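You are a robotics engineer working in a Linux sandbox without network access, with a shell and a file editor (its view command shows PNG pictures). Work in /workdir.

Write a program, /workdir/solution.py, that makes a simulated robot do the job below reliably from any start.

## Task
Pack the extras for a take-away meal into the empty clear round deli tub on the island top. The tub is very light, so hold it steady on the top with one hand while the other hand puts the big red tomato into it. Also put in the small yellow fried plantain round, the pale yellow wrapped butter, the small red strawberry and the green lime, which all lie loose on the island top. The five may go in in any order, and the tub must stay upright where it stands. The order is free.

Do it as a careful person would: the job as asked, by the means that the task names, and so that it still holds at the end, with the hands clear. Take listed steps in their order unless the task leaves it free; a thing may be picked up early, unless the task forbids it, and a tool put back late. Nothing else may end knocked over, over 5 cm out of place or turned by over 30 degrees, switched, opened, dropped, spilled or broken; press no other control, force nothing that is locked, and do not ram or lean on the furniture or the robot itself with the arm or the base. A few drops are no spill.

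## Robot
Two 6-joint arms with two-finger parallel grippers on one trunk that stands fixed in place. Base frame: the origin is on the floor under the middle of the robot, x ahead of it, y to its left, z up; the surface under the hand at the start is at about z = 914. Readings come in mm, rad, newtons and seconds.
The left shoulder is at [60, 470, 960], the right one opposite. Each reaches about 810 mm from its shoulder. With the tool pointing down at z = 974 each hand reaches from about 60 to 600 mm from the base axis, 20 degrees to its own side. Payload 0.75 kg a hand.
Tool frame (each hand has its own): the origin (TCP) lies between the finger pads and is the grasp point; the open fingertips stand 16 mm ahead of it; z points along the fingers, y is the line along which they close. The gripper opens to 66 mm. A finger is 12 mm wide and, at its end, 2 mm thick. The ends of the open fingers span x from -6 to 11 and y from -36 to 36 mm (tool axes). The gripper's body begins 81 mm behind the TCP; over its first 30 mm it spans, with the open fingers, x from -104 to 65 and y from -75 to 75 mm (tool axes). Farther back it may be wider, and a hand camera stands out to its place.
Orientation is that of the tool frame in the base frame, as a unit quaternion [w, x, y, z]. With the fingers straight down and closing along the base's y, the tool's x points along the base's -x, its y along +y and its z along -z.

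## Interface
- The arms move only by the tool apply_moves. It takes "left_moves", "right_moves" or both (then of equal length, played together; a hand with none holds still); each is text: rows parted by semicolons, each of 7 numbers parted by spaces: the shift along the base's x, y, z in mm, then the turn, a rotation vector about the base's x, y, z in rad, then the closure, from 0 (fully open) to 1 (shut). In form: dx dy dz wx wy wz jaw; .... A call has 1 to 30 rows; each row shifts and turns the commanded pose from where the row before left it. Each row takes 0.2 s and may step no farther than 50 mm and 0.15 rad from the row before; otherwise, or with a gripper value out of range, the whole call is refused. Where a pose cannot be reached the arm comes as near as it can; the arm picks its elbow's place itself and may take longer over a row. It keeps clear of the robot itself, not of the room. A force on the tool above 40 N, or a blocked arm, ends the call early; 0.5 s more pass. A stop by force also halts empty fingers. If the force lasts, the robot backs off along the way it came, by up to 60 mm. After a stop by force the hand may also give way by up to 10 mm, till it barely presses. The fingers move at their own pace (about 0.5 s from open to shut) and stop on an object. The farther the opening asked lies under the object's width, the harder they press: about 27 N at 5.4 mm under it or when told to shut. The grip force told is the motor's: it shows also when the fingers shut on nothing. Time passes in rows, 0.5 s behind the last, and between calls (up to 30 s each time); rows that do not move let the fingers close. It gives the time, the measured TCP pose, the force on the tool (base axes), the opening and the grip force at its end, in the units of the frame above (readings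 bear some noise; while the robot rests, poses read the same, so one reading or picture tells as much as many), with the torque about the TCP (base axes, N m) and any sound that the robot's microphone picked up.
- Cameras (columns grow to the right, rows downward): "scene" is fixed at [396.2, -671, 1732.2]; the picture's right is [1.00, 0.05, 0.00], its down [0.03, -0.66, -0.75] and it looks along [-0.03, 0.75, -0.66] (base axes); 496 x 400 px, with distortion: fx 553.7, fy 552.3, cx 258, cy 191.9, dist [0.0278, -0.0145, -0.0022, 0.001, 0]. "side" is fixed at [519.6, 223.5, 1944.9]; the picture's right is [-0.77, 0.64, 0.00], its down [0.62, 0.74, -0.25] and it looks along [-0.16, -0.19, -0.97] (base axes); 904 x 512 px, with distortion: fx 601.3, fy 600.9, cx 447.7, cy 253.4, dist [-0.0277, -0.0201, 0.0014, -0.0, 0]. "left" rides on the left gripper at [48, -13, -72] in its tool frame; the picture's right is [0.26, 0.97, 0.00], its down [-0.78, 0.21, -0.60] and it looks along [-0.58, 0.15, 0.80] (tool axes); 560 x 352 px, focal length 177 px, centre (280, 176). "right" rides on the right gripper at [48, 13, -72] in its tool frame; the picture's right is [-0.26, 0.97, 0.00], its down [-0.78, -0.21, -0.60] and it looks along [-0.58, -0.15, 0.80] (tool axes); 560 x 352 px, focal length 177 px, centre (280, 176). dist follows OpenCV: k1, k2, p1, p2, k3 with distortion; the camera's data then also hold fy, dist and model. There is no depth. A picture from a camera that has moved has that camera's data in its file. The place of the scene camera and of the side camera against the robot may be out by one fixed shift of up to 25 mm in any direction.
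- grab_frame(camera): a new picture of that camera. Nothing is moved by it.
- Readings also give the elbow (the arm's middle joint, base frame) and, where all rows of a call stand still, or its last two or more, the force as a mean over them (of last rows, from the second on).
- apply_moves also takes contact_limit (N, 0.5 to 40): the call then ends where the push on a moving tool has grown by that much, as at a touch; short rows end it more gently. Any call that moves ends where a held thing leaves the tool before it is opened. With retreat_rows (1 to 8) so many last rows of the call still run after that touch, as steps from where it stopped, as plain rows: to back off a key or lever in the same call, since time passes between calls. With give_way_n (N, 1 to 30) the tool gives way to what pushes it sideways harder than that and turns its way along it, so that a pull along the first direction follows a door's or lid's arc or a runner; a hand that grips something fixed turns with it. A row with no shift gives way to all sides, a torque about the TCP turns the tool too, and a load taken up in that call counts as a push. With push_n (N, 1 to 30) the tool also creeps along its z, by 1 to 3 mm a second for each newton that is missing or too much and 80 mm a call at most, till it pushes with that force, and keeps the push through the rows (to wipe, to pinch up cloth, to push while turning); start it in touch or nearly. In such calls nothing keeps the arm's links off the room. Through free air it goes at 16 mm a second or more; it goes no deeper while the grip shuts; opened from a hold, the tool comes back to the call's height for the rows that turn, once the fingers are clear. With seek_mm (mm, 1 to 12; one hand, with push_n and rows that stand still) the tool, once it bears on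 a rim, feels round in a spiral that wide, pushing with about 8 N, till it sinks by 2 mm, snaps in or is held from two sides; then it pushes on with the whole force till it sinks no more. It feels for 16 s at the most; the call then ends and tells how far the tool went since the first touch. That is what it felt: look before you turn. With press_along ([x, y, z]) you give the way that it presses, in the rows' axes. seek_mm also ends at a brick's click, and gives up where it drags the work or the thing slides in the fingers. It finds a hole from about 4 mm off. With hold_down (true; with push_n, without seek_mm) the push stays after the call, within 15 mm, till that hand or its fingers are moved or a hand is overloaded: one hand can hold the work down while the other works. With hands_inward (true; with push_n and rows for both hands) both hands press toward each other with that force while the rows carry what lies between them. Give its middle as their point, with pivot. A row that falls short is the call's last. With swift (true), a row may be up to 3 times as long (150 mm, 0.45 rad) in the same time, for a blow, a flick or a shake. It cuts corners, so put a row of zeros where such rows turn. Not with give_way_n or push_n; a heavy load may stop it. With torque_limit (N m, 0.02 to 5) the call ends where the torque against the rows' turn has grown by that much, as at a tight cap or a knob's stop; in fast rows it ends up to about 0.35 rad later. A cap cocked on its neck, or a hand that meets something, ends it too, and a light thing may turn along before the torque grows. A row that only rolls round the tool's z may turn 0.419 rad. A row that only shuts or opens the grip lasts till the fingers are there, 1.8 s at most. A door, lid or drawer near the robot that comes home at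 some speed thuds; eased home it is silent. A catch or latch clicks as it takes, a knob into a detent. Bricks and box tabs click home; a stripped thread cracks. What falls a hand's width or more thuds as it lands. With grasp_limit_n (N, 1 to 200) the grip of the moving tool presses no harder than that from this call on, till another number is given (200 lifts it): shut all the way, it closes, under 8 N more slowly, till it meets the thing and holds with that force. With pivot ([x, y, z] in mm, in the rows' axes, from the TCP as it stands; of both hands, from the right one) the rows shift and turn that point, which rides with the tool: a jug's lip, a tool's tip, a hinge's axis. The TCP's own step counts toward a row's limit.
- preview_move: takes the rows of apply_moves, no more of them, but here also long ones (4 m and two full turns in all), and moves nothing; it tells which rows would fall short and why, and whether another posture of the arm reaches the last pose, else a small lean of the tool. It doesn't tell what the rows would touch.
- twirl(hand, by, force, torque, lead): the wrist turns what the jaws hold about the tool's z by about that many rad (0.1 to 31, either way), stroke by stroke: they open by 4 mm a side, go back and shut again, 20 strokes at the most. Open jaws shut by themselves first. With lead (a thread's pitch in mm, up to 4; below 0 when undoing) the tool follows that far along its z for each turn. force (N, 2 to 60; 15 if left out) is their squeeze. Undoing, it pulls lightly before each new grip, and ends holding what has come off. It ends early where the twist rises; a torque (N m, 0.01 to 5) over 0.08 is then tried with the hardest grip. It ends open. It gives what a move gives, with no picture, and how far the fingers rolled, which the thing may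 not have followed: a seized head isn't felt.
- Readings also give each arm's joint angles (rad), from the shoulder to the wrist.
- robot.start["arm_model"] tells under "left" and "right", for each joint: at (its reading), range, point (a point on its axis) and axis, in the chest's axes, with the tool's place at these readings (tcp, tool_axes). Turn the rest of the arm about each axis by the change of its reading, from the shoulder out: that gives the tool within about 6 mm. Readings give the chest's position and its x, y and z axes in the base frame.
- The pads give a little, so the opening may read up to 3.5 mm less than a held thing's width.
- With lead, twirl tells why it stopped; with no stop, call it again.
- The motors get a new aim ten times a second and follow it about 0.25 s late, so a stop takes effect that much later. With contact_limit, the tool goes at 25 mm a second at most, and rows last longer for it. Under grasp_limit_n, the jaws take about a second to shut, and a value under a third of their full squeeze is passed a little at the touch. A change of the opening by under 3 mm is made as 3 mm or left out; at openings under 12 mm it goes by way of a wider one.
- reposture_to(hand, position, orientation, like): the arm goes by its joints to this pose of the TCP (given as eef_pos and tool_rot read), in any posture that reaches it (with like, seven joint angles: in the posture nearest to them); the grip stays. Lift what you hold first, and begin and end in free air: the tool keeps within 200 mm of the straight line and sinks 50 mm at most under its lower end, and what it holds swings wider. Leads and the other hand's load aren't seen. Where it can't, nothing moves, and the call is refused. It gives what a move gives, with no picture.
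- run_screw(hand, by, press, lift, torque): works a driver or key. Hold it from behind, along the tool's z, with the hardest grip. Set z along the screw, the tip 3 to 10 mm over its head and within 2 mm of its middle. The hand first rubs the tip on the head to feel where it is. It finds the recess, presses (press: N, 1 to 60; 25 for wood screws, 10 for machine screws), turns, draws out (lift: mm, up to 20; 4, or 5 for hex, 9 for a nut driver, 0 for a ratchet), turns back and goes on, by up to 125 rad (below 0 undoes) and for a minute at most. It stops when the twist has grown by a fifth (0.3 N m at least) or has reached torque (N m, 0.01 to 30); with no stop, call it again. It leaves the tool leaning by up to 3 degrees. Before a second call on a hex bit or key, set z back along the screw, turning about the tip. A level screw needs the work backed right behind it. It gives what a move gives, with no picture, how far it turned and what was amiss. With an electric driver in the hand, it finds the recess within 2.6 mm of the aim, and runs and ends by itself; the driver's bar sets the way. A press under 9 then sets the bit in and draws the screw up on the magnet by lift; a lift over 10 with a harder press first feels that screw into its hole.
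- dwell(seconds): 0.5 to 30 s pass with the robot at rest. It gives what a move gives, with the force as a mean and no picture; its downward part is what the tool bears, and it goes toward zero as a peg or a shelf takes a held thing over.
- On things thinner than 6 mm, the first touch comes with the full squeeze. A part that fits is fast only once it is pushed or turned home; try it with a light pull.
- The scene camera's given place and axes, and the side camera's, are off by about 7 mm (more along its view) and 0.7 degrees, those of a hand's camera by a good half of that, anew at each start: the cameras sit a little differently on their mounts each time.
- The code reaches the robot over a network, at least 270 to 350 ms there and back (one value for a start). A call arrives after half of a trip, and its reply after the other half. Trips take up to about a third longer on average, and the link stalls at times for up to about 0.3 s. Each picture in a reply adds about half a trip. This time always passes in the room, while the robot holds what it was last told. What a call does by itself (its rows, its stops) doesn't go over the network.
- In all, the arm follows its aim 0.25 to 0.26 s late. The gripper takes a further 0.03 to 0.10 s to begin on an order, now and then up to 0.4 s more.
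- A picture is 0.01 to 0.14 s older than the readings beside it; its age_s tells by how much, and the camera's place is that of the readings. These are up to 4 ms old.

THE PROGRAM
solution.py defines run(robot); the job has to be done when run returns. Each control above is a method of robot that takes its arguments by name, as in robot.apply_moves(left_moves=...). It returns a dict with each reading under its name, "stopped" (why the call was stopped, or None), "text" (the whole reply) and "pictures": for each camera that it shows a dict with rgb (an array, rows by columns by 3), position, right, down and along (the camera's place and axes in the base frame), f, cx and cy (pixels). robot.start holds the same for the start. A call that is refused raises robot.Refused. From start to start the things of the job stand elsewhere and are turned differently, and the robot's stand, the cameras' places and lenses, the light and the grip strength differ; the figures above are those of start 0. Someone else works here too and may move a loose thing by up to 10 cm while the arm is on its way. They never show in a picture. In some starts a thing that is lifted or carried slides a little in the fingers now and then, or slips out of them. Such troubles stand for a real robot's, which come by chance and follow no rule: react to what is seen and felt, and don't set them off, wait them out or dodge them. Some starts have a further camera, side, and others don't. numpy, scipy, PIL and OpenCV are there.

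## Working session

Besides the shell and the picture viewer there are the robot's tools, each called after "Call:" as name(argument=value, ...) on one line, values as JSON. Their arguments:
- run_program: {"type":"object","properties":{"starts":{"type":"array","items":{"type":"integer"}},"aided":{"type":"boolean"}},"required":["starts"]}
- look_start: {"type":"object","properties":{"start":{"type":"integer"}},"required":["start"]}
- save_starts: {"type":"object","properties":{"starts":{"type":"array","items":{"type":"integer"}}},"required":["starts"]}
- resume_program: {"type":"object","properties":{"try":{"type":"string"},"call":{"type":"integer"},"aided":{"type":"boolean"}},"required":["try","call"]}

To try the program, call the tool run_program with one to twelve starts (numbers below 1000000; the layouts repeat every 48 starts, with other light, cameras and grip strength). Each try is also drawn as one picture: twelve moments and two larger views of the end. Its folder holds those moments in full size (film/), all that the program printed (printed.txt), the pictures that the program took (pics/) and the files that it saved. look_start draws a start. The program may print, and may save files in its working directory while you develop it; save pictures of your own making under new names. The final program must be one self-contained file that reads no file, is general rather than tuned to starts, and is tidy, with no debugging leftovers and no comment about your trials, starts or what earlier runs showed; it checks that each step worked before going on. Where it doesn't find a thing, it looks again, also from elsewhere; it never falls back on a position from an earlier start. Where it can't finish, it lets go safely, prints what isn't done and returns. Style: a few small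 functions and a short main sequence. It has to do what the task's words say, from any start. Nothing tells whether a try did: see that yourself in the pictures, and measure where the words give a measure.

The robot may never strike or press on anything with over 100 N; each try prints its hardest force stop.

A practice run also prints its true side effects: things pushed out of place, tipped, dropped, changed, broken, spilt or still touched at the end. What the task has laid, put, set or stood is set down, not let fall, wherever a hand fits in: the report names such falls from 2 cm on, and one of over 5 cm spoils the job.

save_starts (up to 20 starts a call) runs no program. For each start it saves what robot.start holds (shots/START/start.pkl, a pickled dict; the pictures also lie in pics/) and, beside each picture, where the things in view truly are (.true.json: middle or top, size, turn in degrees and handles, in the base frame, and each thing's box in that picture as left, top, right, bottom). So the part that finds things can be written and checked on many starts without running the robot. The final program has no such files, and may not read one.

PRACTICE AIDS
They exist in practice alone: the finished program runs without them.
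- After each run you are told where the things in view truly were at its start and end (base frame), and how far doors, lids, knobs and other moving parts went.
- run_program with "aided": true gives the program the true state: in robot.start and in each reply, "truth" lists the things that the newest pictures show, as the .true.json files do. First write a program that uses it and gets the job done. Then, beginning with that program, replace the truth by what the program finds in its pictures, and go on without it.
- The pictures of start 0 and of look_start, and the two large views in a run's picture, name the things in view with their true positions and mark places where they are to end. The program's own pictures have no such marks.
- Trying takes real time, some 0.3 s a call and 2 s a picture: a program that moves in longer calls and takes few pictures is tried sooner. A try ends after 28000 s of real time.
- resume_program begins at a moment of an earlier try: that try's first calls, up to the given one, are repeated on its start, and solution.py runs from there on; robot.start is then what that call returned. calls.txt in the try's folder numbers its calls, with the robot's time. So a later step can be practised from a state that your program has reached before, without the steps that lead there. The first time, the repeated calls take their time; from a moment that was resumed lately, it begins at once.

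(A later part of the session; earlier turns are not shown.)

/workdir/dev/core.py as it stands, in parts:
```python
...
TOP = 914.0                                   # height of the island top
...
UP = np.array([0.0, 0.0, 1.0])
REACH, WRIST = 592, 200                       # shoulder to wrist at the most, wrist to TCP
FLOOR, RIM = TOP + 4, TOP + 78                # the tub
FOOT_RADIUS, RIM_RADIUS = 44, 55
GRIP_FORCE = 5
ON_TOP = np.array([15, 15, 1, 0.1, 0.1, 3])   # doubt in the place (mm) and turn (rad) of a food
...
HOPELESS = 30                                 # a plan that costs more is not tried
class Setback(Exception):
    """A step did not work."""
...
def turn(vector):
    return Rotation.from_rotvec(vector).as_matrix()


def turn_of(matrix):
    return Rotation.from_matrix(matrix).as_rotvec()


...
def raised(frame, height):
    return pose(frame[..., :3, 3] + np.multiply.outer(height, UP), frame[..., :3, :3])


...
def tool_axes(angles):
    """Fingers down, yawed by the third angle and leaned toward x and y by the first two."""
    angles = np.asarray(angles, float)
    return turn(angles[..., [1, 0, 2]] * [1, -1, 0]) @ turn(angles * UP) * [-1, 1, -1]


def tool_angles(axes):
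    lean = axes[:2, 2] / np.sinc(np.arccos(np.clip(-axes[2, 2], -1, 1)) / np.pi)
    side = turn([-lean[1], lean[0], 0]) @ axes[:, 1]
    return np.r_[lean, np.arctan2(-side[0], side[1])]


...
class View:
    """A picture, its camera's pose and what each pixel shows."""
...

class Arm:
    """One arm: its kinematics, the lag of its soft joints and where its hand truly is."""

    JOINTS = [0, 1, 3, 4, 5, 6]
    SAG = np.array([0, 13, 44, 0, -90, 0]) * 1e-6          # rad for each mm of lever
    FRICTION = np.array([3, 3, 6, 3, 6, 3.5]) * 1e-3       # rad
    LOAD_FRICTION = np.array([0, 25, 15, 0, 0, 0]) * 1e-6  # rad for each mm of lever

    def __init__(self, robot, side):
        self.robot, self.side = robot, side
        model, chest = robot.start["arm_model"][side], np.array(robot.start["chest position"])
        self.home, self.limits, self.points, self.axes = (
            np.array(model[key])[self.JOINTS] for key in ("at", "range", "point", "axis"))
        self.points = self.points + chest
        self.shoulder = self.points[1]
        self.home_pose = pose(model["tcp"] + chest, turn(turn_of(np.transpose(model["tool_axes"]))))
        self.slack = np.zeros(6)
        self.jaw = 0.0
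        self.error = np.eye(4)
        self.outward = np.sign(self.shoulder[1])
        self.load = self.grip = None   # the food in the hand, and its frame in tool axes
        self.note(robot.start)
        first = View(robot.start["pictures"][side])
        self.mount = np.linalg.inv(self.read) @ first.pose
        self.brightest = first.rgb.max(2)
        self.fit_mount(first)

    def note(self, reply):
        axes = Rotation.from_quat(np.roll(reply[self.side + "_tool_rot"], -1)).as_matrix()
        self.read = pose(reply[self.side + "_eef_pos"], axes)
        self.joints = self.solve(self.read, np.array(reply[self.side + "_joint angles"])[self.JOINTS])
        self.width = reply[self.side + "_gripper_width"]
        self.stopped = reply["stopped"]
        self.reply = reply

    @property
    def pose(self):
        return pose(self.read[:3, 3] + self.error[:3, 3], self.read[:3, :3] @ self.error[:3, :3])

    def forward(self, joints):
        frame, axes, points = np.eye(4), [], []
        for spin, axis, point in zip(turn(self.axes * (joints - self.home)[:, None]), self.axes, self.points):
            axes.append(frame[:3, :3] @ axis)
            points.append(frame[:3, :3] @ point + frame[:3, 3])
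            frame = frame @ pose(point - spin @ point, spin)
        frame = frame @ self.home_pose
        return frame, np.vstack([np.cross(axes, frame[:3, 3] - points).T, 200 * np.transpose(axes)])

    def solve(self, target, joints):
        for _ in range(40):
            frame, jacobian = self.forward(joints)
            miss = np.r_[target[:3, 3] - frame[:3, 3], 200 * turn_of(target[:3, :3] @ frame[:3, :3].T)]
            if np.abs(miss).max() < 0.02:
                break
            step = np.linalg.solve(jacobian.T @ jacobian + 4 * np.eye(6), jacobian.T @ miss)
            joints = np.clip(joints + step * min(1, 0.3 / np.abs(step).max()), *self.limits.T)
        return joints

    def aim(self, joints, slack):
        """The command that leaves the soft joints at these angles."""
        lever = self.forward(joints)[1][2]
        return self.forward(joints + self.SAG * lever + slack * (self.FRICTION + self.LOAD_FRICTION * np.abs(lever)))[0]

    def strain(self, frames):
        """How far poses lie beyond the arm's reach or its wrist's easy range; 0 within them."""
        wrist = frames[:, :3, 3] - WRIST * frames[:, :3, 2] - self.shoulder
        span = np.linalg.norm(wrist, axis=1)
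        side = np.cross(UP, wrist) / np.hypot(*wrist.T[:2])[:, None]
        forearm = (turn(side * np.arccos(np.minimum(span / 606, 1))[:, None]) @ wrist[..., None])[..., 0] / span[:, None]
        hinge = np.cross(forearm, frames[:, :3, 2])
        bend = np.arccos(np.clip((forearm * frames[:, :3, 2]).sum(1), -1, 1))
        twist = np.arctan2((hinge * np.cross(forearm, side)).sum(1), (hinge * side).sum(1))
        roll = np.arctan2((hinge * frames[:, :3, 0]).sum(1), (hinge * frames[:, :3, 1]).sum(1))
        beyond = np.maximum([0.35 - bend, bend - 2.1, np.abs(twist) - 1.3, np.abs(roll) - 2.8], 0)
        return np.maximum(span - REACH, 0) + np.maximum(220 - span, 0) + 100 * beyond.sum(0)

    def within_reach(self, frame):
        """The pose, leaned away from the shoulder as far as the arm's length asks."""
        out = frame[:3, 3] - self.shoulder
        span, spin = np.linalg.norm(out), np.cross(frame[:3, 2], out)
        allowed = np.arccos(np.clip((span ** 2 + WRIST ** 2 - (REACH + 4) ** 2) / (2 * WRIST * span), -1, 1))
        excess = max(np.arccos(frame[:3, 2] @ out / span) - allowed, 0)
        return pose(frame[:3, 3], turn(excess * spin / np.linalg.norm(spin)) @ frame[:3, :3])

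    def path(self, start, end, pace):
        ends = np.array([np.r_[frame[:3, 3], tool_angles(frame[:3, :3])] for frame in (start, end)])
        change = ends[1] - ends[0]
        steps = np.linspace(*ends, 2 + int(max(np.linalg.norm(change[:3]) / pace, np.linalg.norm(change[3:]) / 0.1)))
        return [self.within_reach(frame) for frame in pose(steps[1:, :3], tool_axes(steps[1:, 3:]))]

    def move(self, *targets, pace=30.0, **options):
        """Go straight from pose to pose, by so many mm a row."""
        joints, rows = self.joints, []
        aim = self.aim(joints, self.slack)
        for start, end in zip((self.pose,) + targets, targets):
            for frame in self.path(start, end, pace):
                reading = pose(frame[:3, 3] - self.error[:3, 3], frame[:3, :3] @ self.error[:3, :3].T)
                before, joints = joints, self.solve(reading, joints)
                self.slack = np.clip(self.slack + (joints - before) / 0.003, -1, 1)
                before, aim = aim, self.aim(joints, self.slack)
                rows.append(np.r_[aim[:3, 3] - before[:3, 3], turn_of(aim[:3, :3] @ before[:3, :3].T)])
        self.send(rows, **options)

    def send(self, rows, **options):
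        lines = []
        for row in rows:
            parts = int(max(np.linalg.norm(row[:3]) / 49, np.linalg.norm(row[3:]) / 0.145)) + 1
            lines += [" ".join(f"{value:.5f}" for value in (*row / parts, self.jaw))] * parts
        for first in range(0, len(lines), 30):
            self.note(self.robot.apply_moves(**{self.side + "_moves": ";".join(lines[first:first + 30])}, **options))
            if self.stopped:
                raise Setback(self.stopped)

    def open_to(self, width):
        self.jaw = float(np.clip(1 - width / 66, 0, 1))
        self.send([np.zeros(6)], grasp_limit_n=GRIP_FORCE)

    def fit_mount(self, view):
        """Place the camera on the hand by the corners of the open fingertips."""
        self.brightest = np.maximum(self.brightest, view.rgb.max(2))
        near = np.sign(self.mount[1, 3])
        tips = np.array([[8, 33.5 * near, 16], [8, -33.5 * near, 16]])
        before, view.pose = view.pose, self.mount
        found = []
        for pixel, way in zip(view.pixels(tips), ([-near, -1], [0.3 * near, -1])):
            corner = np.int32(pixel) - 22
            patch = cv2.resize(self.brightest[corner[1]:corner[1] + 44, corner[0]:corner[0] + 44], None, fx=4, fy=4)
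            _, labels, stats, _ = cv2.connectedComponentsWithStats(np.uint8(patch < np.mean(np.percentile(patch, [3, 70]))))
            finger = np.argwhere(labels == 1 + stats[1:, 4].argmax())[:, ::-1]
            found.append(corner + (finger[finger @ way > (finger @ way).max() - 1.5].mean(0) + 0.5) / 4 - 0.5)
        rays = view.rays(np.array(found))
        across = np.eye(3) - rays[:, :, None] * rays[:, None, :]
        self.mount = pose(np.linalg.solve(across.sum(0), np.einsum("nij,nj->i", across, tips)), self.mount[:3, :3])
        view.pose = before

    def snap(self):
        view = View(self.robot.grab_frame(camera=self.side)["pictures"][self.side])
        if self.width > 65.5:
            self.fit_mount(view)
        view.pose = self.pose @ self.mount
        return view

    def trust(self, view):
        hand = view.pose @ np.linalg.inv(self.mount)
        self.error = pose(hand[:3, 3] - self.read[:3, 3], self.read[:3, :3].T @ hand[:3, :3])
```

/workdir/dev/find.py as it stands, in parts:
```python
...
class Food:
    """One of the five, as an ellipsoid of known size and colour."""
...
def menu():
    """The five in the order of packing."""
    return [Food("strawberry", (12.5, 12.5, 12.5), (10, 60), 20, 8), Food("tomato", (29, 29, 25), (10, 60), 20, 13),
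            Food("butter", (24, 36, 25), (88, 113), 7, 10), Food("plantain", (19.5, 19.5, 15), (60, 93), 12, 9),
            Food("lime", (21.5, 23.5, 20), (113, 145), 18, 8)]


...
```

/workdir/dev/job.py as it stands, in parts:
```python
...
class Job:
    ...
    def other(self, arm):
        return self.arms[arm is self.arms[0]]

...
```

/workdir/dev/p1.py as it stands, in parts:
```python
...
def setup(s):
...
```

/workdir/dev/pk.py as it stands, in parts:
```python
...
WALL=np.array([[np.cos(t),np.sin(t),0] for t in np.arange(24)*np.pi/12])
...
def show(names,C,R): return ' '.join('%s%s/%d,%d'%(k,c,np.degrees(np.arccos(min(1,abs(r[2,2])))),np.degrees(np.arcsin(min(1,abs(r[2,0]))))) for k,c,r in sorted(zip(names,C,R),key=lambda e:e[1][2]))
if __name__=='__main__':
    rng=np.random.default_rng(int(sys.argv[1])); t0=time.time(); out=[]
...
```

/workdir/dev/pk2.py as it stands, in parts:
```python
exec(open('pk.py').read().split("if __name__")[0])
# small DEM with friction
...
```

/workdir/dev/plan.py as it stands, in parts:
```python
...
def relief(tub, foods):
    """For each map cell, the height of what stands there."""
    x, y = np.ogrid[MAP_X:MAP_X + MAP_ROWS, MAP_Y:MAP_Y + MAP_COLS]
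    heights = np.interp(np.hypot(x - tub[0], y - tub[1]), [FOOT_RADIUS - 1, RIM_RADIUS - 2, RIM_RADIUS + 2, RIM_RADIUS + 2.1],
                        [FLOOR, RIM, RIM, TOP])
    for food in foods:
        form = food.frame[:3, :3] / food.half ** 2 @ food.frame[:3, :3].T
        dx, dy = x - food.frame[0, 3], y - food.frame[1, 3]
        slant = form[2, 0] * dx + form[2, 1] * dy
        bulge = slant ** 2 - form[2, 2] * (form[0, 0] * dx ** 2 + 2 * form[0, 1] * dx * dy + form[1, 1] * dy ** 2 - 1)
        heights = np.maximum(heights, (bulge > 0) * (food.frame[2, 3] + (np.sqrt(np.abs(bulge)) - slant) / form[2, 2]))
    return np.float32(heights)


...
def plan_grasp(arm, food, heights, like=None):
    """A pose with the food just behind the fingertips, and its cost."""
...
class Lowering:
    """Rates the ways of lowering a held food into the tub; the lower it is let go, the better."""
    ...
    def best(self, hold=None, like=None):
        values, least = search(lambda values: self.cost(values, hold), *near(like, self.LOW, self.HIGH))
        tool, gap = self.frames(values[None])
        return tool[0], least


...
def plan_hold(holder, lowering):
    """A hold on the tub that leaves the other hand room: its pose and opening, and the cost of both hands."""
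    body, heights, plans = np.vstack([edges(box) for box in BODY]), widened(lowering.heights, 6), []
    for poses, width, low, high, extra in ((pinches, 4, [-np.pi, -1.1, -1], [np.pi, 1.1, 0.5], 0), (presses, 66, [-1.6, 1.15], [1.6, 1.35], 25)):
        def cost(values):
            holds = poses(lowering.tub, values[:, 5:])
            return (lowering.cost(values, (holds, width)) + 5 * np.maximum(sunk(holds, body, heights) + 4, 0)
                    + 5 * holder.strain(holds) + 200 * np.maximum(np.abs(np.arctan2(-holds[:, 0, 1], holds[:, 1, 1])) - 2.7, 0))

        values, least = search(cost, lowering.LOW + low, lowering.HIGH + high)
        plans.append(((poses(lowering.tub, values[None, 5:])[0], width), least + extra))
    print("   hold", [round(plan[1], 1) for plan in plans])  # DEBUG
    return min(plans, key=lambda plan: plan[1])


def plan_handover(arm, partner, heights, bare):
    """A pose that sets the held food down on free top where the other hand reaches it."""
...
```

```bash
cd /workdir/dev; mkdir -p old1; cp core.py find.py plan.py job.py debug.py old1/
python3 - <<'EOF'
import re
s=open('core.py').read()
s=s.replace("REACH, WRIST = 592, 200  ","REACH, WRIST = 578, 200  ")
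s=s.replace("FLOOR, RIM = TOP + 4, TOP + 78                # the tub\nFOOT_RADIUS, RIM_RADIUS = 44, 55\n",
"FLOOR, RIM = TOP + 5, TOP + 78                # the tub\nFOOT_RADIUS, RIM_RADIUS, WALL = 44, 55, 3     # its outline and the thickness of its wall\n")
a=s.index("class Arm:"); b=s.index("    def fit_mount")
new='''class Arm:
    """One arm: its kinematics, the lag of its soft joints and where its hand truly is."""

    JOINTS = [0, 1, 3, 4, 5, 6]
    SAG = np.array([0, 48, 35, 0, -80, 0]) * 1e-6         # rad for each mm of lever
    FRICTION = np.array([3, 3, 7, 3.7, 5.5, 3.5]) * 1e-3  # rad
    LOAD_FRICTION = np.array([0, 30, 9, 0, 0, 0]) * 1e-6  # rad for each mm of lever

    def __init__(self, robot, side):
        self.robot, self.side = robot, side
        model, chest = robot.start["arm_model"][side], np.array(robot.start["chest position"])
        self.home, self.limits, self.points, self.axes = (
            np.array(model[key])[self.JOINTS] for key in ("at", "range", "point", "axis"))
        self.points = self.points + chest
        self.shoulder = self.points[1]
        self.home_pose = pose(model["tcp"] + chest, turn(turn_of(np.transpose(model["tool_axes"]))))
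        self.slack = np.zeros(6)       # for each joint, the side from which its friction is taken up
        self.jaw = 0.0
        self.error = np.eye(4)         # the true pose against the one read
        self.outward = np.sign(self.shoulder[1])
        self.load = self.grip = None   # the food in the hand, and its frame in tool axes
        self.note(robot.start)
        first = View(robot.start["pictures"][side])
        self.mount = np.linalg.inv(self.read) @ first.pose
        self.brightest = first.rgb.max(2)
        self.fit_mount(first)

    def note(self, reply):
        axes = Rotation.from_quat(np.roll(reply[self.side + "_tool_rot"], -1)).as_matrix()
        self.read = pose(reply[self.side + "_eef_pos"], axes)
        self.joints = self.solve(self.read, np.array(reply[self.side + "_joint angles"])[self.JOINTS])
        self.width = reply[self.side + "_gripper_width"]

    def true(self, frame):
        return pose(frame[..., :3, 3] + self.error[:3, 3], frame[..., :3, :3] @ self.error[:3, :3])

    def as_read(self, frame):
        return pose(frame[..., :3, 3] - self.error[:3, 3], frame[..., :3, :3] @ self.error[:3, :3].T)

    @property
    def pose(self):
        return self.true(self.read)

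    def forward(self, joints):
        frame, axes, points = np.eye(4), [], []
        for spin, axis, point in zip(turn(self.axes * (joints - self.home)[:, None]), self.axes, self.points):
            axes.append(frame[:3, :3] @ axis)
            points.append(frame[:3, :3] @ point + frame[:3, 3])
            frame = frame @ pose(point - spin @ point, spin)
        frame = frame @ self.home_pose
        return frame, np.vstack([np.cross(axes, frame[:3, 3] - points).T, 200 * np.transpose(axes)])

    def solve(self, target, joints, fine=False):
        """The joint angles for a pose. Fine moves leave the shoulder still and lean the tool a little instead."""
        weights = np.repeat([1, 0.15 if fine else 1], 3)
        for _ in range(40):
            frame, jacobian = self.forward(joints)
            miss = weights * np.r_[target[:3, 3] - frame[:3, 3], 200 * turn_of(target[:3, :3] @ frame[:3, :3].T)]
            jacobian = weights[:, None] * jacobian * [1, not fine, 1, 1, 1, 1]
            step = np.linalg.solve(jacobian.T @ jacobian + 4 * np.eye(6), jacobian.T @ miss)
            joints = np.clip(joints + step * 0.3 / max(np.abs(step).max(), 0.3), *self.limits.T)
            if np.abs(step).max() < 1e-4:
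                break
        return joints

    def lag(self, joints):
        """How far each joint sags under its command, and how far its friction lets it trail."""
        lever = self.forward(joints)[1][2]
        return self.SAG * lever, self.FRICTION + self.LOAD_FRICTION * np.abs(lever)

    def aim(self, joints):
        """The command that leaves the soft joints at these angles."""
        sag, band = self.lag(joints)
        return self.forward(joints + sag + self.slack * band)[0]

    def strain(self, frames):
        """How far poses lie beyond the arm's reach or its wrist's easy range; 0 within them."""
        frames = self.as_read(frames)
        wrist = frames[:, :3, 3] - WRIST * frames[:, :3, 2] - self.shoulder
        span = np.linalg.norm(wrist, axis=1)
        side = np.cross(UP, wrist) / np.hypot(*wrist.T[:2])[:, None]
        forearm = (turn(side * np.arccos(np.minimum(span / 606, 1))[:, None]) @ wrist[..., None])[..., 0] / span[:, None]
        hinge = np.cross(forearm, frames[:, :3, 2])
        bend = np.arccos(np.clip((forearm * frames[:, :3, 2]).sum(1), -1, 1))
        twist = np.arctan2((hinge * np.cross(forearm, side)).sum(1), (hinge * side).sum(1))
        roll = np.arctan2((hinge * frames[:, :3, 0]).sum(1), (hinge * frames[:, :3, 1]).sum(1))
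        beyond = np.maximum([0.35 - bend, bend - 2.1, np.abs(twist) - 1.3, np.abs(roll) - 2.8], 0)
        return np.maximum(span - REACH, 0) + np.maximum(220 - span, 0) + 100 * beyond.sum(0)

    def within_reach(self, frame):
        """The pose, leaned away from the shoulder as far as the arm's length asks."""
        place, axes = self.as_read(frame)[:3, 3], self.as_read(frame)[:3, :3]
        span, spin = np.linalg.norm(place - self.shoulder), np.cross(axes[:, 2], place - self.shoulder)
        allowed = np.arccos(np.clip((span ** 2 + WRIST ** 2 - (REACH + 2) ** 2) / (2 * WRIST * span), -1, 1))
        excess = max(np.arccos(axes[:, 2] @ (place - self.shoulder) / span) - allowed, 0)
        return self.true(pose(place, turn(excess * spin / np.linalg.norm(spin)) @ axes))

    def path(self, end, pace):
        ends = np.array([np.r_[frame[:3, 3], tool_angles(frame[:3, :3])] for frame in (self.pose, end)])
        change = ends[1] - ends[0]
        steps = np.linspace(*ends, 2 + int(max(np.linalg.norm(change[:3]) / pace, np.linalg.norm(change[3:]) / 0.1)))
        return [self.within_reach(frame) for frame in pose(steps[1:, :3], tool_axes(steps[1:, 3:]))]

    def rows(self, target, pace, fine):
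        joints, aims = self.joints, [self.aim(self.joints)]
        for frame in self.path(target, pace):
            before, joints = joints, self.solve(self.as_read(frame), joints, fine)
            self.slack = np.clip(self.slack + (joints - before) / 0.003, -1, 1) * [1, not fine, 1, 1, 1, 1]
            aims.append(self.aim(joints))
        return [np.r_[aim[:3, 3] - last[:3, 3], turn_of(aim[:3, :3] @ last[:3, :3].T)] for last, aim in zip(aims, aims[1:])]

    def move(self, target, pace=30, fine=False):
        """Go straight to a pose, by so many mm a row. Friction alone can stop a stretched arm; it then goes on."""
        for _ in range(4):
            stopped = self.send(self.rows(target, pace, fine))
            if not stopped:
                return
            self.slack = np.clip(-np.divide(*self.lag(self.joints)), -1, 1)
            if "force" not in stopped or np.linalg.norm(self.read[:3] @ [0, 0, -WRIST, 1] - self.shoulder) < 530:
                break
        raise Setback(stopped)

    def rise(self, height, **options):
        if height > 2:
            self.move(raised(self.pose, height), **options)

    def lower(self, target):
        """Come down on a pose, the last of the way in fine moves."""
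        above = self.solve(self.as_read(raised(target, 28)), self.solve(self.as_read(target), self.joints), True)
        self.move(self.true(self.forward(above)[0]), 20)
        self.move(raised(target, 8), 10, True)
        self.move(target, 5, True)

    def send(self, rows, **options):
        """Play rows; gives why they were stopped, if they were."""
        lines = []
        for row in rows:
            parts = int(max(np.linalg.norm(row[:3]) / 49, np.linalg.norm(row[3:]) / 0.145)) + 1
            lines += [" ".join(f"{value:.5f}" for value in (*row / parts, self.jaw))] * parts
        for first in range(0, len(lines), 30):
            reply = self.robot.apply_moves(**{self.side + "_moves": ";".join(lines[first:first + 30])}, **options)
            self.note(reply)
            if reply["stopped"]:
                return reply["stopped"]

    def open_to(self, width):
        self.jaw = float(np.clip(1 - width / 66, 0, 1))
        self.send([np.zeros(6)], grasp_limit_n=GRIP_FORCE)

'''
s=s[:a]+new+s[b:]
open('core.py','w').write(s)
s=open('plan.py').read()
s=s.replace('''    heights = np.interp(np.hypot(x - tub[0], y - tub[1]), [FOOT_RADIUS - 1, RIM_RADIUS - 2, RIM_RADIUS + 2, RIM_RADIUS + 2.1],
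                        [FLOOR, RIM, RIM, TOP])''','''    radii = [FOOT_RADIUS - WALL, RIM_RADIUS - WALL, RIM_RADIUS + 2, RIM_RADIUS + 2.1]
    heights = np.interp(np.hypot(x - tub[0], y - tub[1]), radii, [FLOOR, RIM, RIM, TOP])''')
s=s.replace('''    print("   hold", [round(plan[1], 1) for plan in plans])  # DEBUG\n''','')
open('plan.py','w').write(s)
s=open('find.py').read()
s=s.replace('''[Food("strawberry", (12.5, 12.5, 12.5), (10, 60), 20, 8), Food("tomato", (29, 29, 25), (10, 60), 20, 13),''','''[Food("tomato", (29, 29, 25), (10, 60), 20, 13), Food("strawberry", (12.5, 12.5, 12.5), (10, 60), 20, 8),''')
open('find.py','w').write(s)
EOF
cat common.py
cat > sim.py <<'EOF'
import os,sys,time
os.environ['OMP_NUM_THREADS']=os.environ['OPENBLAS_NUM_THREADS']='1'
import numpy as np
PK={}; exec(open('pk2.py').read().split("if __name__=='__main__'")[0].replace("exec(open('pk.py').read().split(\"if __name__\")[0])",open('pk.py').read().split("if __name__")[0]),PK)
exec(open('p1.py').read().split("if __name__")[0])
cv2.setNumThreads(1)
np.set_printoptions(precision=0,suppress=True,linewidth=220)
KEY=dict(tomato='T',strawberry='S',butter='B',plantain='P',lime='L')
def body(food,frame,tub):
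    F=frame@pose([0,0,6 if food.name=='butter' else 0],turn(UP*np.pi/2) if food.name=='butter' else np.eye(3))
    return F[:3,3]-[*tub,TOP],F[:3,:3]
def unbody(food,c,r,tub):
    return pose(c+[*tub,TOP],r)@np.linalg.inv(pose([0,0,6 if food.name=='butter' else 0],turn(UP*np.pi/2) if food.name=='butter' else np.eye(3)))
def simulate(s,order,mu=0.6,verbose=False):
    arms,foods,tub=setup(s); rng=np.random.default_rng(s)
    byk={KEY[f.name]:f for f in foods}; names,C,R_=[],[],[]; mem={}; info=[]
    for k in order:
        f=byk[k]; H=relief(tub,[g for g in foods if g is not f])
        plans={a:plan_grasp(a,f,H) for a in arms}
        nominal=pose(f.in_hand,tool_axes([0,0,np.pi/2]))
        arm=min(arms,key=lambda a:Lowering(a,f,nominal,tub,H).best()[1]+8*(plans[a][1]>HOPELESS)); other=arms[arm is arms[0]]
        grasp,cost=plans[arm]; hand=''
        if cost>HOPELESS:
            hand='*'; g2=plans[other][0]; other.load=f; other.grip=np.linalg.inv(g2)@f.frame; other.read=g2
            f.frame=plan_handover(other,arm,H,np.pad(np.ones((450,700),np.uint8),((100,150),(300,300))))@other.grip; other.load=None
            grasp,cost=plan_grasp(arm,f,H)
        grip=np.linalg.inv(grasp)@f.frame; low=Lowering(arm,f,grip,tub,H); hold=None; extra=''
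        if k=='T':
            hold,c=plan_hold(other,low); extra=' w%d c%.0f'%(hold[1],c)
        tool,c=low.best(hold)
        c0,r0=body(f,tool@grip,tub); c0=c0+np.r_[rng.normal(size=2)*1.5,2]
        names.append(k); C.append(c0.copy()); R_.append(r0); mem=PK['dem'](names,C,R_,mu,mem=mem)
        for kk,cc,rr in zip(names,C,R_): byk[kk].frame=unbody(byk[kk],cc,rr,tub)
        info.append('%s%s%s r%2.0f z%3.0f l%2.0f>%2.0f%s'%(k,arm.side[0],hand or ' ',np.hypot(*c0[:2]),c0[2],np.degrees(np.arccos(-tool[2,2])),C[-1][2],extra))
    z={k:c[2] for k,c in zip(names,C)}
    print('%2d'%s,[int(np.linalg.norm(tub-a.shoulder[:2])) for a in arms],' | '.join(info),'|| Tr%2.0f'%np.hypot(*C[names.index('T')][:2]),np.array([z[k] for k in 'TSBPL']),flush=True)
    return [z[k] for k in 'TSBPL']
if __name__=='__main__':
    for x in sys.argv[3:]: exec(open(x).read())
    out=np.array([simulate(s,sys.argv[1]) for s in eval(sys.argv[2])])
    print('median',np.median(out,0),'max sorted',np.sort(out.max(1)))
EOF
(timeout 550 python3 sim.py TSBPL "range(0,48,2)" > /tmp/s1.txt 2>&1 &); time timeout 550 python3 sim.py TSBPL "range(1,48,2)" > /tmp/s2.txt 2>&1; sleep 8; cat /tmp/s1.txt /tmp/s2.txt
```

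```text
import pickle, json, numpy as np, cv2, os, glob
def load(s):
    st=pickle.load(open(f'/workdir/shots/{s}/start.pkl','rb'))
    tr=json.load(open(f'/workdir/shots/{s}/pics/000_scene.true.json'))['things']
    return st,tr
def starts():
    return sorted(int(os.path.basename(d)) for d in glob.glob('/workdir/shots/*'))
 0 [556, 793] Tl  r13 z 57 l15>30 w66 c95 | Sl  r31 z 40 l22>34 | Bl  r19 z 74 l19>68 | Pl  r28 z 70 l21>63 | Ll* r29 z 76 l18>73 || Tr17 [29. 29. 68. 62. 73.]
 2 [553, 664] Tl  r16 z 73 l20>29 w4 c68 | Sl* r35 z 47 l25>40 | Bl  r24 z 80 l27>76 | Pl  r26 z 68 l 6>63 | Ll* r26 z 74 l 7>71 || Tr 9 [29. 35. 75. 63. 71.]
 4 [571, 657] Tl  r 2 z 63 l22>30 w4 c67 | Sl* r30 z 53 l29>19 | Bl  r22 z 77 l25>72 | Pl  r29 z 68 l19>64 | Lr  r27 z 91 l41>91 || Tr13 [29. 17. 71. 64. 91.]
 6 [654, 658] Tl  r15 z 73 l35>30 w4 c75 | Sr  r30 z 62 l44>21 | Bl  r25 z 76 l41>73 | Pr  r32 z 74 l44>59 | Lr  r28 z 81 l46>77 || Tr17 [30. 18. 73. 59. 77.]
 8 [629, 683] Tl  r10 z 70 l26>29 w4 c71 | Sl* r31 z 56 l38>55 | Br  r25 z 85 l49>79 | Pl  r29 z 70 l37>66 | Lr  r29 z 91 l42>96 || Tr 7 [30. 39. 80. 61. 96.]
10 [547, 722] Tl  r10 z 65 l22>29 w4 c66 | Sl  r30 z 41 l22>17 | Bl  r26 z 73 l 4>78 | Pl  r30 z 64 l16>60 | Ll* r31 z 90 l16>88 || Tr16 [29. 16. 77. 59. 88.]
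12 [562, 722] Tl  r 3 z 65 l24>29 w4 c68 | Sl* r33 z 49 l26>24 | Bl  r23 z 78 l30>74 | Pl  r32 z 69 l18>65 | Ll* r27 z 76 l10>67 || Tr11 [29. 17. 74. 65. 67.]
14 [578, 697] Tl  r 9 z 65 l24>29 w4 c70 | Sl* r29 z 56 l29>38 | Bl  r26 z 73 l12>76 | Pl  r30 z 68 l23>62 | Lr  r33 z 95 l51>87 || Tr16 [29. 17. 76. 61. 87.]
16 [585, 690] Tl  r13 z 70 l24>29 w4 c71 | Sl* r31 z 52 l28>41 | Bl  r24 z 81 l35>75 | Pr  r34 z 92 l57>86 | Lr  r29 z106 l55>93 || Tr 8 [29. 38. 74. 85. 93.]
18 [553, 704] Tl  r14 z 67 l18>29 w4 c65 | Sl* r28 z 38 l22>19 | Bl  r22 z 69 l14>67 | Pl  r29 z 66 l18>68 | Ll* r26 z 76 l 5>72 || Tr16 [29. 19. 69. 62. 72.]
20 [682, 725] Tl  r23 z 80 l40>29 w4 c78 | Sl* r30 z 68 l51>17 | Br  r24 z 85 l50>81 | Pl  r27 z 79 l38>62 | Ll* r32 z 86 l43>71 || Tr14 [29. 17. 81. 59. 71.]
22 [485, 716] Tl  r12 z 65 l22>30 w4 c65 | Sl* r23 z 36 l21>18 | Bl  r20 z 76 l18>69 | Pl  r26 z 66 l13>62 | Ll* r29 z 76 l 4>73 || Tr16 [30. 18. 69. 62. 73.]
24 [637, 607] Tr  r 3 z 65 l24>33 w4 c69 | Sr  r31 z 54 l31>16 | Bl  r20 z 77 l38>58 | Pr  r30 z 72 l32>72 | Ll  r26 z 81 l25>77 || Tr19 [32. 16. 58. 72. 77.]
26 [644, 621] Tl  r 2 z 71 l32>29 w4 c71 | Sr  r34 z 48 l34>19 | Br  r15 z 76 l27>69 | Pr  r23 z 72 l22>63 | Lr  r30 z 78 l35>74 || Tr17 [29. 18. 68. 61. 74.]
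28 [621, 711] Tl  r20 z 75 l32>31 w4 c72 | Sl* r34 z 62 l36>39 | Bl  r18 z 81 l30>77 | Pl  r27 z 73 l34>70 | Ll* r31 z 93 l29>92 || Tr17 [31. 31. 68. 70. 92.]
30 [618, 643] Tl  r 8 z 67 l29>30 w4 c67 | Sr  r26 z 54 l38>18 | Bl  r19 z 78 l35>68 | Pl  r29 z 73 l34>65 | Lr  r27 z 88 l38>80 || Tr17 [30. 18. 68. 63. 80.]
32 [640, 678] Tl  r 8 z 70 l33>29 w4 c72 | Sr  r30 z 66 l50>17 | Bl  r18 z 80 l33>73 | Pl  r33 z 73 l39>55 | Ll  r26 z 76 l40>73 || Tr16 [29. 16. 73. 54. 73.]
34 [664, 673] Tl  r18 z 78 l34>29 w4 c75 | Sr  r33 z 64 l47>45 | Br  r21 z 83 l40>80 | Pl  r23 z 76 l35>65 | Lr  r31 z 86 l46>86 || Tr 6 [29. 43. 78. 65. 86.]
36 [606, 743] Tl  r12 z 72 l29>29 w4 c72 | Sl* r34 z 57 l32>43 | Bl  r22 z 82 l26>72 | Pl  r34 z 77 l32>66 | Ll* r28 z 90 l22>86 || Tr11 [29. 27. 70. 65. 86.]
38 [592, 561] Tr  r13 z 70 l19>31 w4 c68 | Sr  r25 z 35 l19>19 | Br  r20 z 76 l18>67 | Pr  r29 z 66 l23>69 | Lr  r27 z 79 l 9>76 || Tr17 [31. 19. 68. 68. 76.]
40 [627, 605] Tr  r 7 z 65 l29>32 w4 c67 | Sl* r28 z 50 l34>17 | Bl  r23 z 79 l35>69 | Pr  r32 z 75 l27>70 | Lr  r28 z 83 l32>82 || Tr17 [32. 16. 69. 66. 82.]
42 [510, 728] Tl  r 9 z 65 l20>29 w4 c63 | Sl  r33 z 38 l24>16 | Bl  r15 z 77 l16>71 | Pl  r30 z 69 l 8>64 | Ll  r30 z 75 l 4>73 || Tr13 [29. 16. 71. 64. 73.]
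44 [559, 719] Tl  r19 z 69 l19>30 w4 c66 | Sl* r28 z 41 l24>21 | Bl  r13 z 74 l21>65 | Pl  r25 z 70 l15>64 | Ll* r30 z 76 l20>74 || Tr17 [30. 21. 66. 64. 74.]
46 [580, 689] Tl  r12 z 66 l23>30 w4 c68 | Sl* r32 z 58 l28>19 | Bl  r23 z 75 l16>79 | Pl  r24 z 66 l16>38 | Ll  r28 z 71 l29>65 || Tr17 [29. 19. 79. 34. 65.]
median [29. 18. 71. 63. 76.] max sorted [72. 73. 73. 73. 73. 74. 74. 74. 75. 76. 77. 77. 79. 80. 81. 82. 86. 86. 87. 88. 91. 92. 93. 96.]
 1 [675, 577] Tr  r13 z 64 l26>30 w4 c65 | Sr  r29 z 57 l26>16 | Br  r17 z 77 l26>73 | Pr  r32 z 97 l30>71 | Lr  r32 z 98 l28>92 || Tr17 [29. 16. 72. 71. 92.]
 3 [563, 750] Tl  r 4 z 66 l23>29 w4 c68 | Sl* r30 z 39 l24>19 | Bl  r19 z 76 l34>70 | Pl  r29 z 68 l20>63 | Ll* r26 z 75 l11>71 || Tr16 [29. 17. 70. 63. 71.]
 5 [579, 700] Tl  r13 z 71 l23>29 w4 c69 | Sl* r32 z 56 l29>17 | Bl  r25 z 75 l13>78 | Pl  r27 z 65 l26>63 | Ll* r32 z 81 l14>79 || Tr16 [29. 17. 78. 63. 79.]
 7 [689, 639] Tr  r15 z 74 l29>29 w4 c71 | Sr  r30 z 51 l37>16 | Br  r16 z 77 l36>69 | Pr  r18 z 72 l27>64 | Lr  r29 z 86 l45>75 || Tr17 [29. 16. 69. 64. 75.]
 9 [592, 721] Tl  r20 z 72 l27>31 w4 c69 | Sl* r30 z 59 l29>17 | Bl  r17 z 72 l31>67 | Pl  r30 z 73 l28>64 | Ll* r28 z 80 l27>76 || Tr17 [31. 17. 69. 64. 76.]
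11 [660, 619] Tr  r12 z 71 l24>31 w4 c69 | Sr  r28 z 46 l30>21 | Br  r18 z 76 l31>67 | Pr  r21 z 72 l25>61 | Lr  r28 z 79 l21>78 || Tr17 [31. 21. 68. 61. 78.]
13 [675, 614] Tr* r10 z 68 l28>30 w4 c69 | Sr  r36 z 60 l34>40 | Br  r17 z 78 l24>74 | Pr  r30 z 71 l32>62 | Lr  r30 z 83 l34>78 || Tr17 [30. 35. 73. 60. 78.]
15 [534, 717] Tl  r10 z 67 l19>29 w4 c68 | Sl* r31 z 40 l25>19 | Bl  r23 z 76 l30>73 | Pl  r29 z 65 l18>62 | Ll* r29 z 75 l 3>72 || Tr10 [29. 19. 74. 61. 72.]
17 [491, 775] Tl  r 8 z 53 l12>29 w66 c76 | Sl  r26 z 38 l22>18 | Bl  r17 z 76 l18>71 | Pl  r31 z 67 l14>71 | Ll* r28 z 76 l 8>73 || Tr15 [29. 18. 70. 71. 73.]
19 [524, 712] Tl  r 9 z 64 l23>29 w4 c68 | Sl* r26 z 37 l21>18 | Bl  r18 z 76 l16>68 | Pl  r30 z 67 l13>62 | Ll  r27 z 76 l 5>71 || Tr17 [29. 18. 68. 62. 71.]
21 [489, 772] Tl  r 6 z 53 l 7>29 w66 c77 | Sl  r29 z 39 l22>17 | Bl  r19 z 78 l21>73 | Pl  r32 z 68 l17>65 | Ll  r32 z 82 l 3>74 || Tr12 [29. 17. 73. 65. 74.]
23 [640, 629] Tl  r 9 z 69 l37>30 w4 c70 | Sr  r28 z 47 l34>19 | Br  r16 z 76 l34>69 | Pr  r20 z 73 l24>65 | Lr  r30 z 86 l36>74 || Tr16 [30. 17. 69. 64. 74.]
25 [572, 714] Tl  r 9 z 64 l23>29 w4 c69 | Sl* r28 z 41 l26>16 | Bl  r21 z 75 l30>70 | Pl  r32 z 66 l21>62 | Ll* r24 z 78 l18>72 || Tr16 [29. 16. 69. 62. 72.]
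27 [565, 902] Tl  r10 z 54 l13>29 w66 c536 | Sl* r33 z 51 l29>28 | Bl  r25 z 74 l10>82 | Pl  r24 z 62 l21>59 | Ll  r32 z 82 l13>85 || Tr16 [29. 17. 82. 58. 85.]
29 [638, 681] Tl  r11 z 69 l33>30 w4 c72 | Sl  r30 z 21 l16>20 | Bl  r24 z 82 l35>67 | Pl  r30 z 77 l39>65 | Lr  r33 z 97 l52>88 || Tr17 [30. 20. 67. 65. 88.]
31 [580, 738] Tl  r11 z 68 l34>30 w4 c68 | Sl* r31 z 47 l27>17 | Bl  r16 z 75 l23>67 | Pl  r31 z 71 l25>67 | Ll* r27 z 75 l17>72 || Tr17 [30. 17. 67. 67. 72.]
33 [651, 682] Tl  r20 z 77 l30>30 w4 c74 | Sl  r26 z 56 l40>34 | Bl  r16 z 81 l38>76 | Pl  r25 z 76 l30>64 | Lr  r30 z 89 l44>88 || Tr11 [29. 28. 76. 64. 88.]
35 [665, 576] Tr  r13 z 62 l23>29 w4 c67 | Sr  r32 z 41 l23>20 | Br  r21 z 77 l23>72 | Pr  r25 z 68 l16>62 | Lr  r27 z 78 l14>72 || Tr12 [29. 20. 72. 61. 72.]
37 [586, 685] Tl  r 8 z 66 l31>30 w4 c70 | Sl  r31 z 46 l19>16 | Bl  r22 z 74 l23>70 | Pl  r34 z 72 l22>65 | Lr  r28 z 88 l44>76 || Tr16 [30. 16. 69. 64. 76.]
39 [560, 664] Tl  r 6 z 65 l26>29 w4 c65 | Sl  r30 z 43 l21>17 | Br  r19 z 80 l45>73 | Pl  r29 z 68 l19>62 | Lr  r25 z 79 l33>73 || Tr16 [29. 17. 72. 62. 73.]
41 [536, 749] Tl  r10 z 64 l24>29 w4 c66 | Sl  r27 z 36 l22>18 | Bl  r19 z 74 l20>70 | Pl  r31 z 66 l14>63 | Ll  r31 z 77 l 8>73 || Tr16 [29. 18. 69. 63. 73.]
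43 [560, 720] Tl  r14 z 69 l19>30 w4 c69 | Sl  r32 z 45 l37>29 | Bl  r22 z 80 l26>76 | Pl  r28 z 64 l18>59 | Ll* r29 z 75 l10>72 || Tr11 [29. 18. 76. 59. 72.]
45 [576, 731] Tl  r14 z 72 l25>29 w4 c70 | Sl  r33 z 49 l24>47 | Bl  r23 z 79 l27>76 | Pl  r26 z 66 l26>62 | Ll* r31 z 81 l12>71 || Tr 6 [29. 45. 78. 62. 71.]
47 [589, 648] Tl  r11 z 65 l25>30 w4 c70 | Sl* r27 z 47 l25>16 | Bl  r23 z 75 l31>72 | Pl  r23 z 69 l14>56 | Lr  r26 z 78 l29>74 || Tr16 [29. 16. 72. 56. 74.]
median [29. 17. 71. 63. 74.] max sorted [71. 71. 72. 72. 72. 73. 73. 73. 74. 74. 74. 74. 75. 76. 76. 76. 78. 78. 78. 79. 85. 88. 88. 92.]
real	2m45.357s
user	2m41.951s
sys	0m2.269s
```

```bash
cd /workdir/dev; (for o in TSBLP TBSLP TBLPS; do echo $o; python3 sim.py $o "range(0,48,2)" > /tmp/s_$o.txt 2>&1; done &) ; for o in TBSPL STBLP STBPL; do echo $o; timeout 190 python3 sim.py $o "range(0,48,2)" > /tmp/s_$o.txt 2>&1; done; sleep 20; tail -qn1 /tmp/s_TSBLP.txt /tmp/s_TBSLP.txt /tmp/s_TBLPS.txt /tmp/s_TBSPL.txt /tmp/s_STBLP.txt /tmp/s_STBPL.txt
```

```text
TSBLP
TBSPL
STBLP
TBSLP
STBPL
TBLPS
median [29. 18. 72. 69. 70.] max sorted [68. 69. 70. 70. 70. 71. 71. 72. 73. 73. 73. 74. 74. 76. 76. 79. 79. 79. 80. 81. 84. 88. 91. 95.]
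median [29. 40. 72. 70. 70.] max sorted [69. 69. 70. 71. 71. 72. 72. 74. 74. 75. 76. 76. 77. 78. 79. 79. 80. 80. 80. 81. 85. 86. 89. 95.]
median [29. 77. 72. 69. 69.] max sorted [69. 71. 74. 76. 77. 77. 78. 79. 80. 81. 82. 82. 82. 84. 84. 85. 86. 87. 87. 88. 88. 90. 90. 95.]
median [29. 32. 71. 63. 81.] max sorted [70. 73. 73. 74. 75. 76. 76. 78. 80. 80. 80. 81. 81. 82. 82. 83. 84. 85. 86. 86. 87. 91. 92. 94.]
median [32. 18. 70. 72. 72.] max sorted [70. 71. 73. 73. 73. 74. 74. 74. 74. 74. 75. 75. 75. 75. 76. 76. 77. 78. 78. 79. 79. 81. 83. 90.]
median [32. 18. 70. 68. 78.] max sorted [71. 74. 75. 75. 76. 76. 76. 77. 77. 77. 78. 78. 78. 78. 79. 80. 80. 80. 80. 80. 81. 82. 82. 86.]
```

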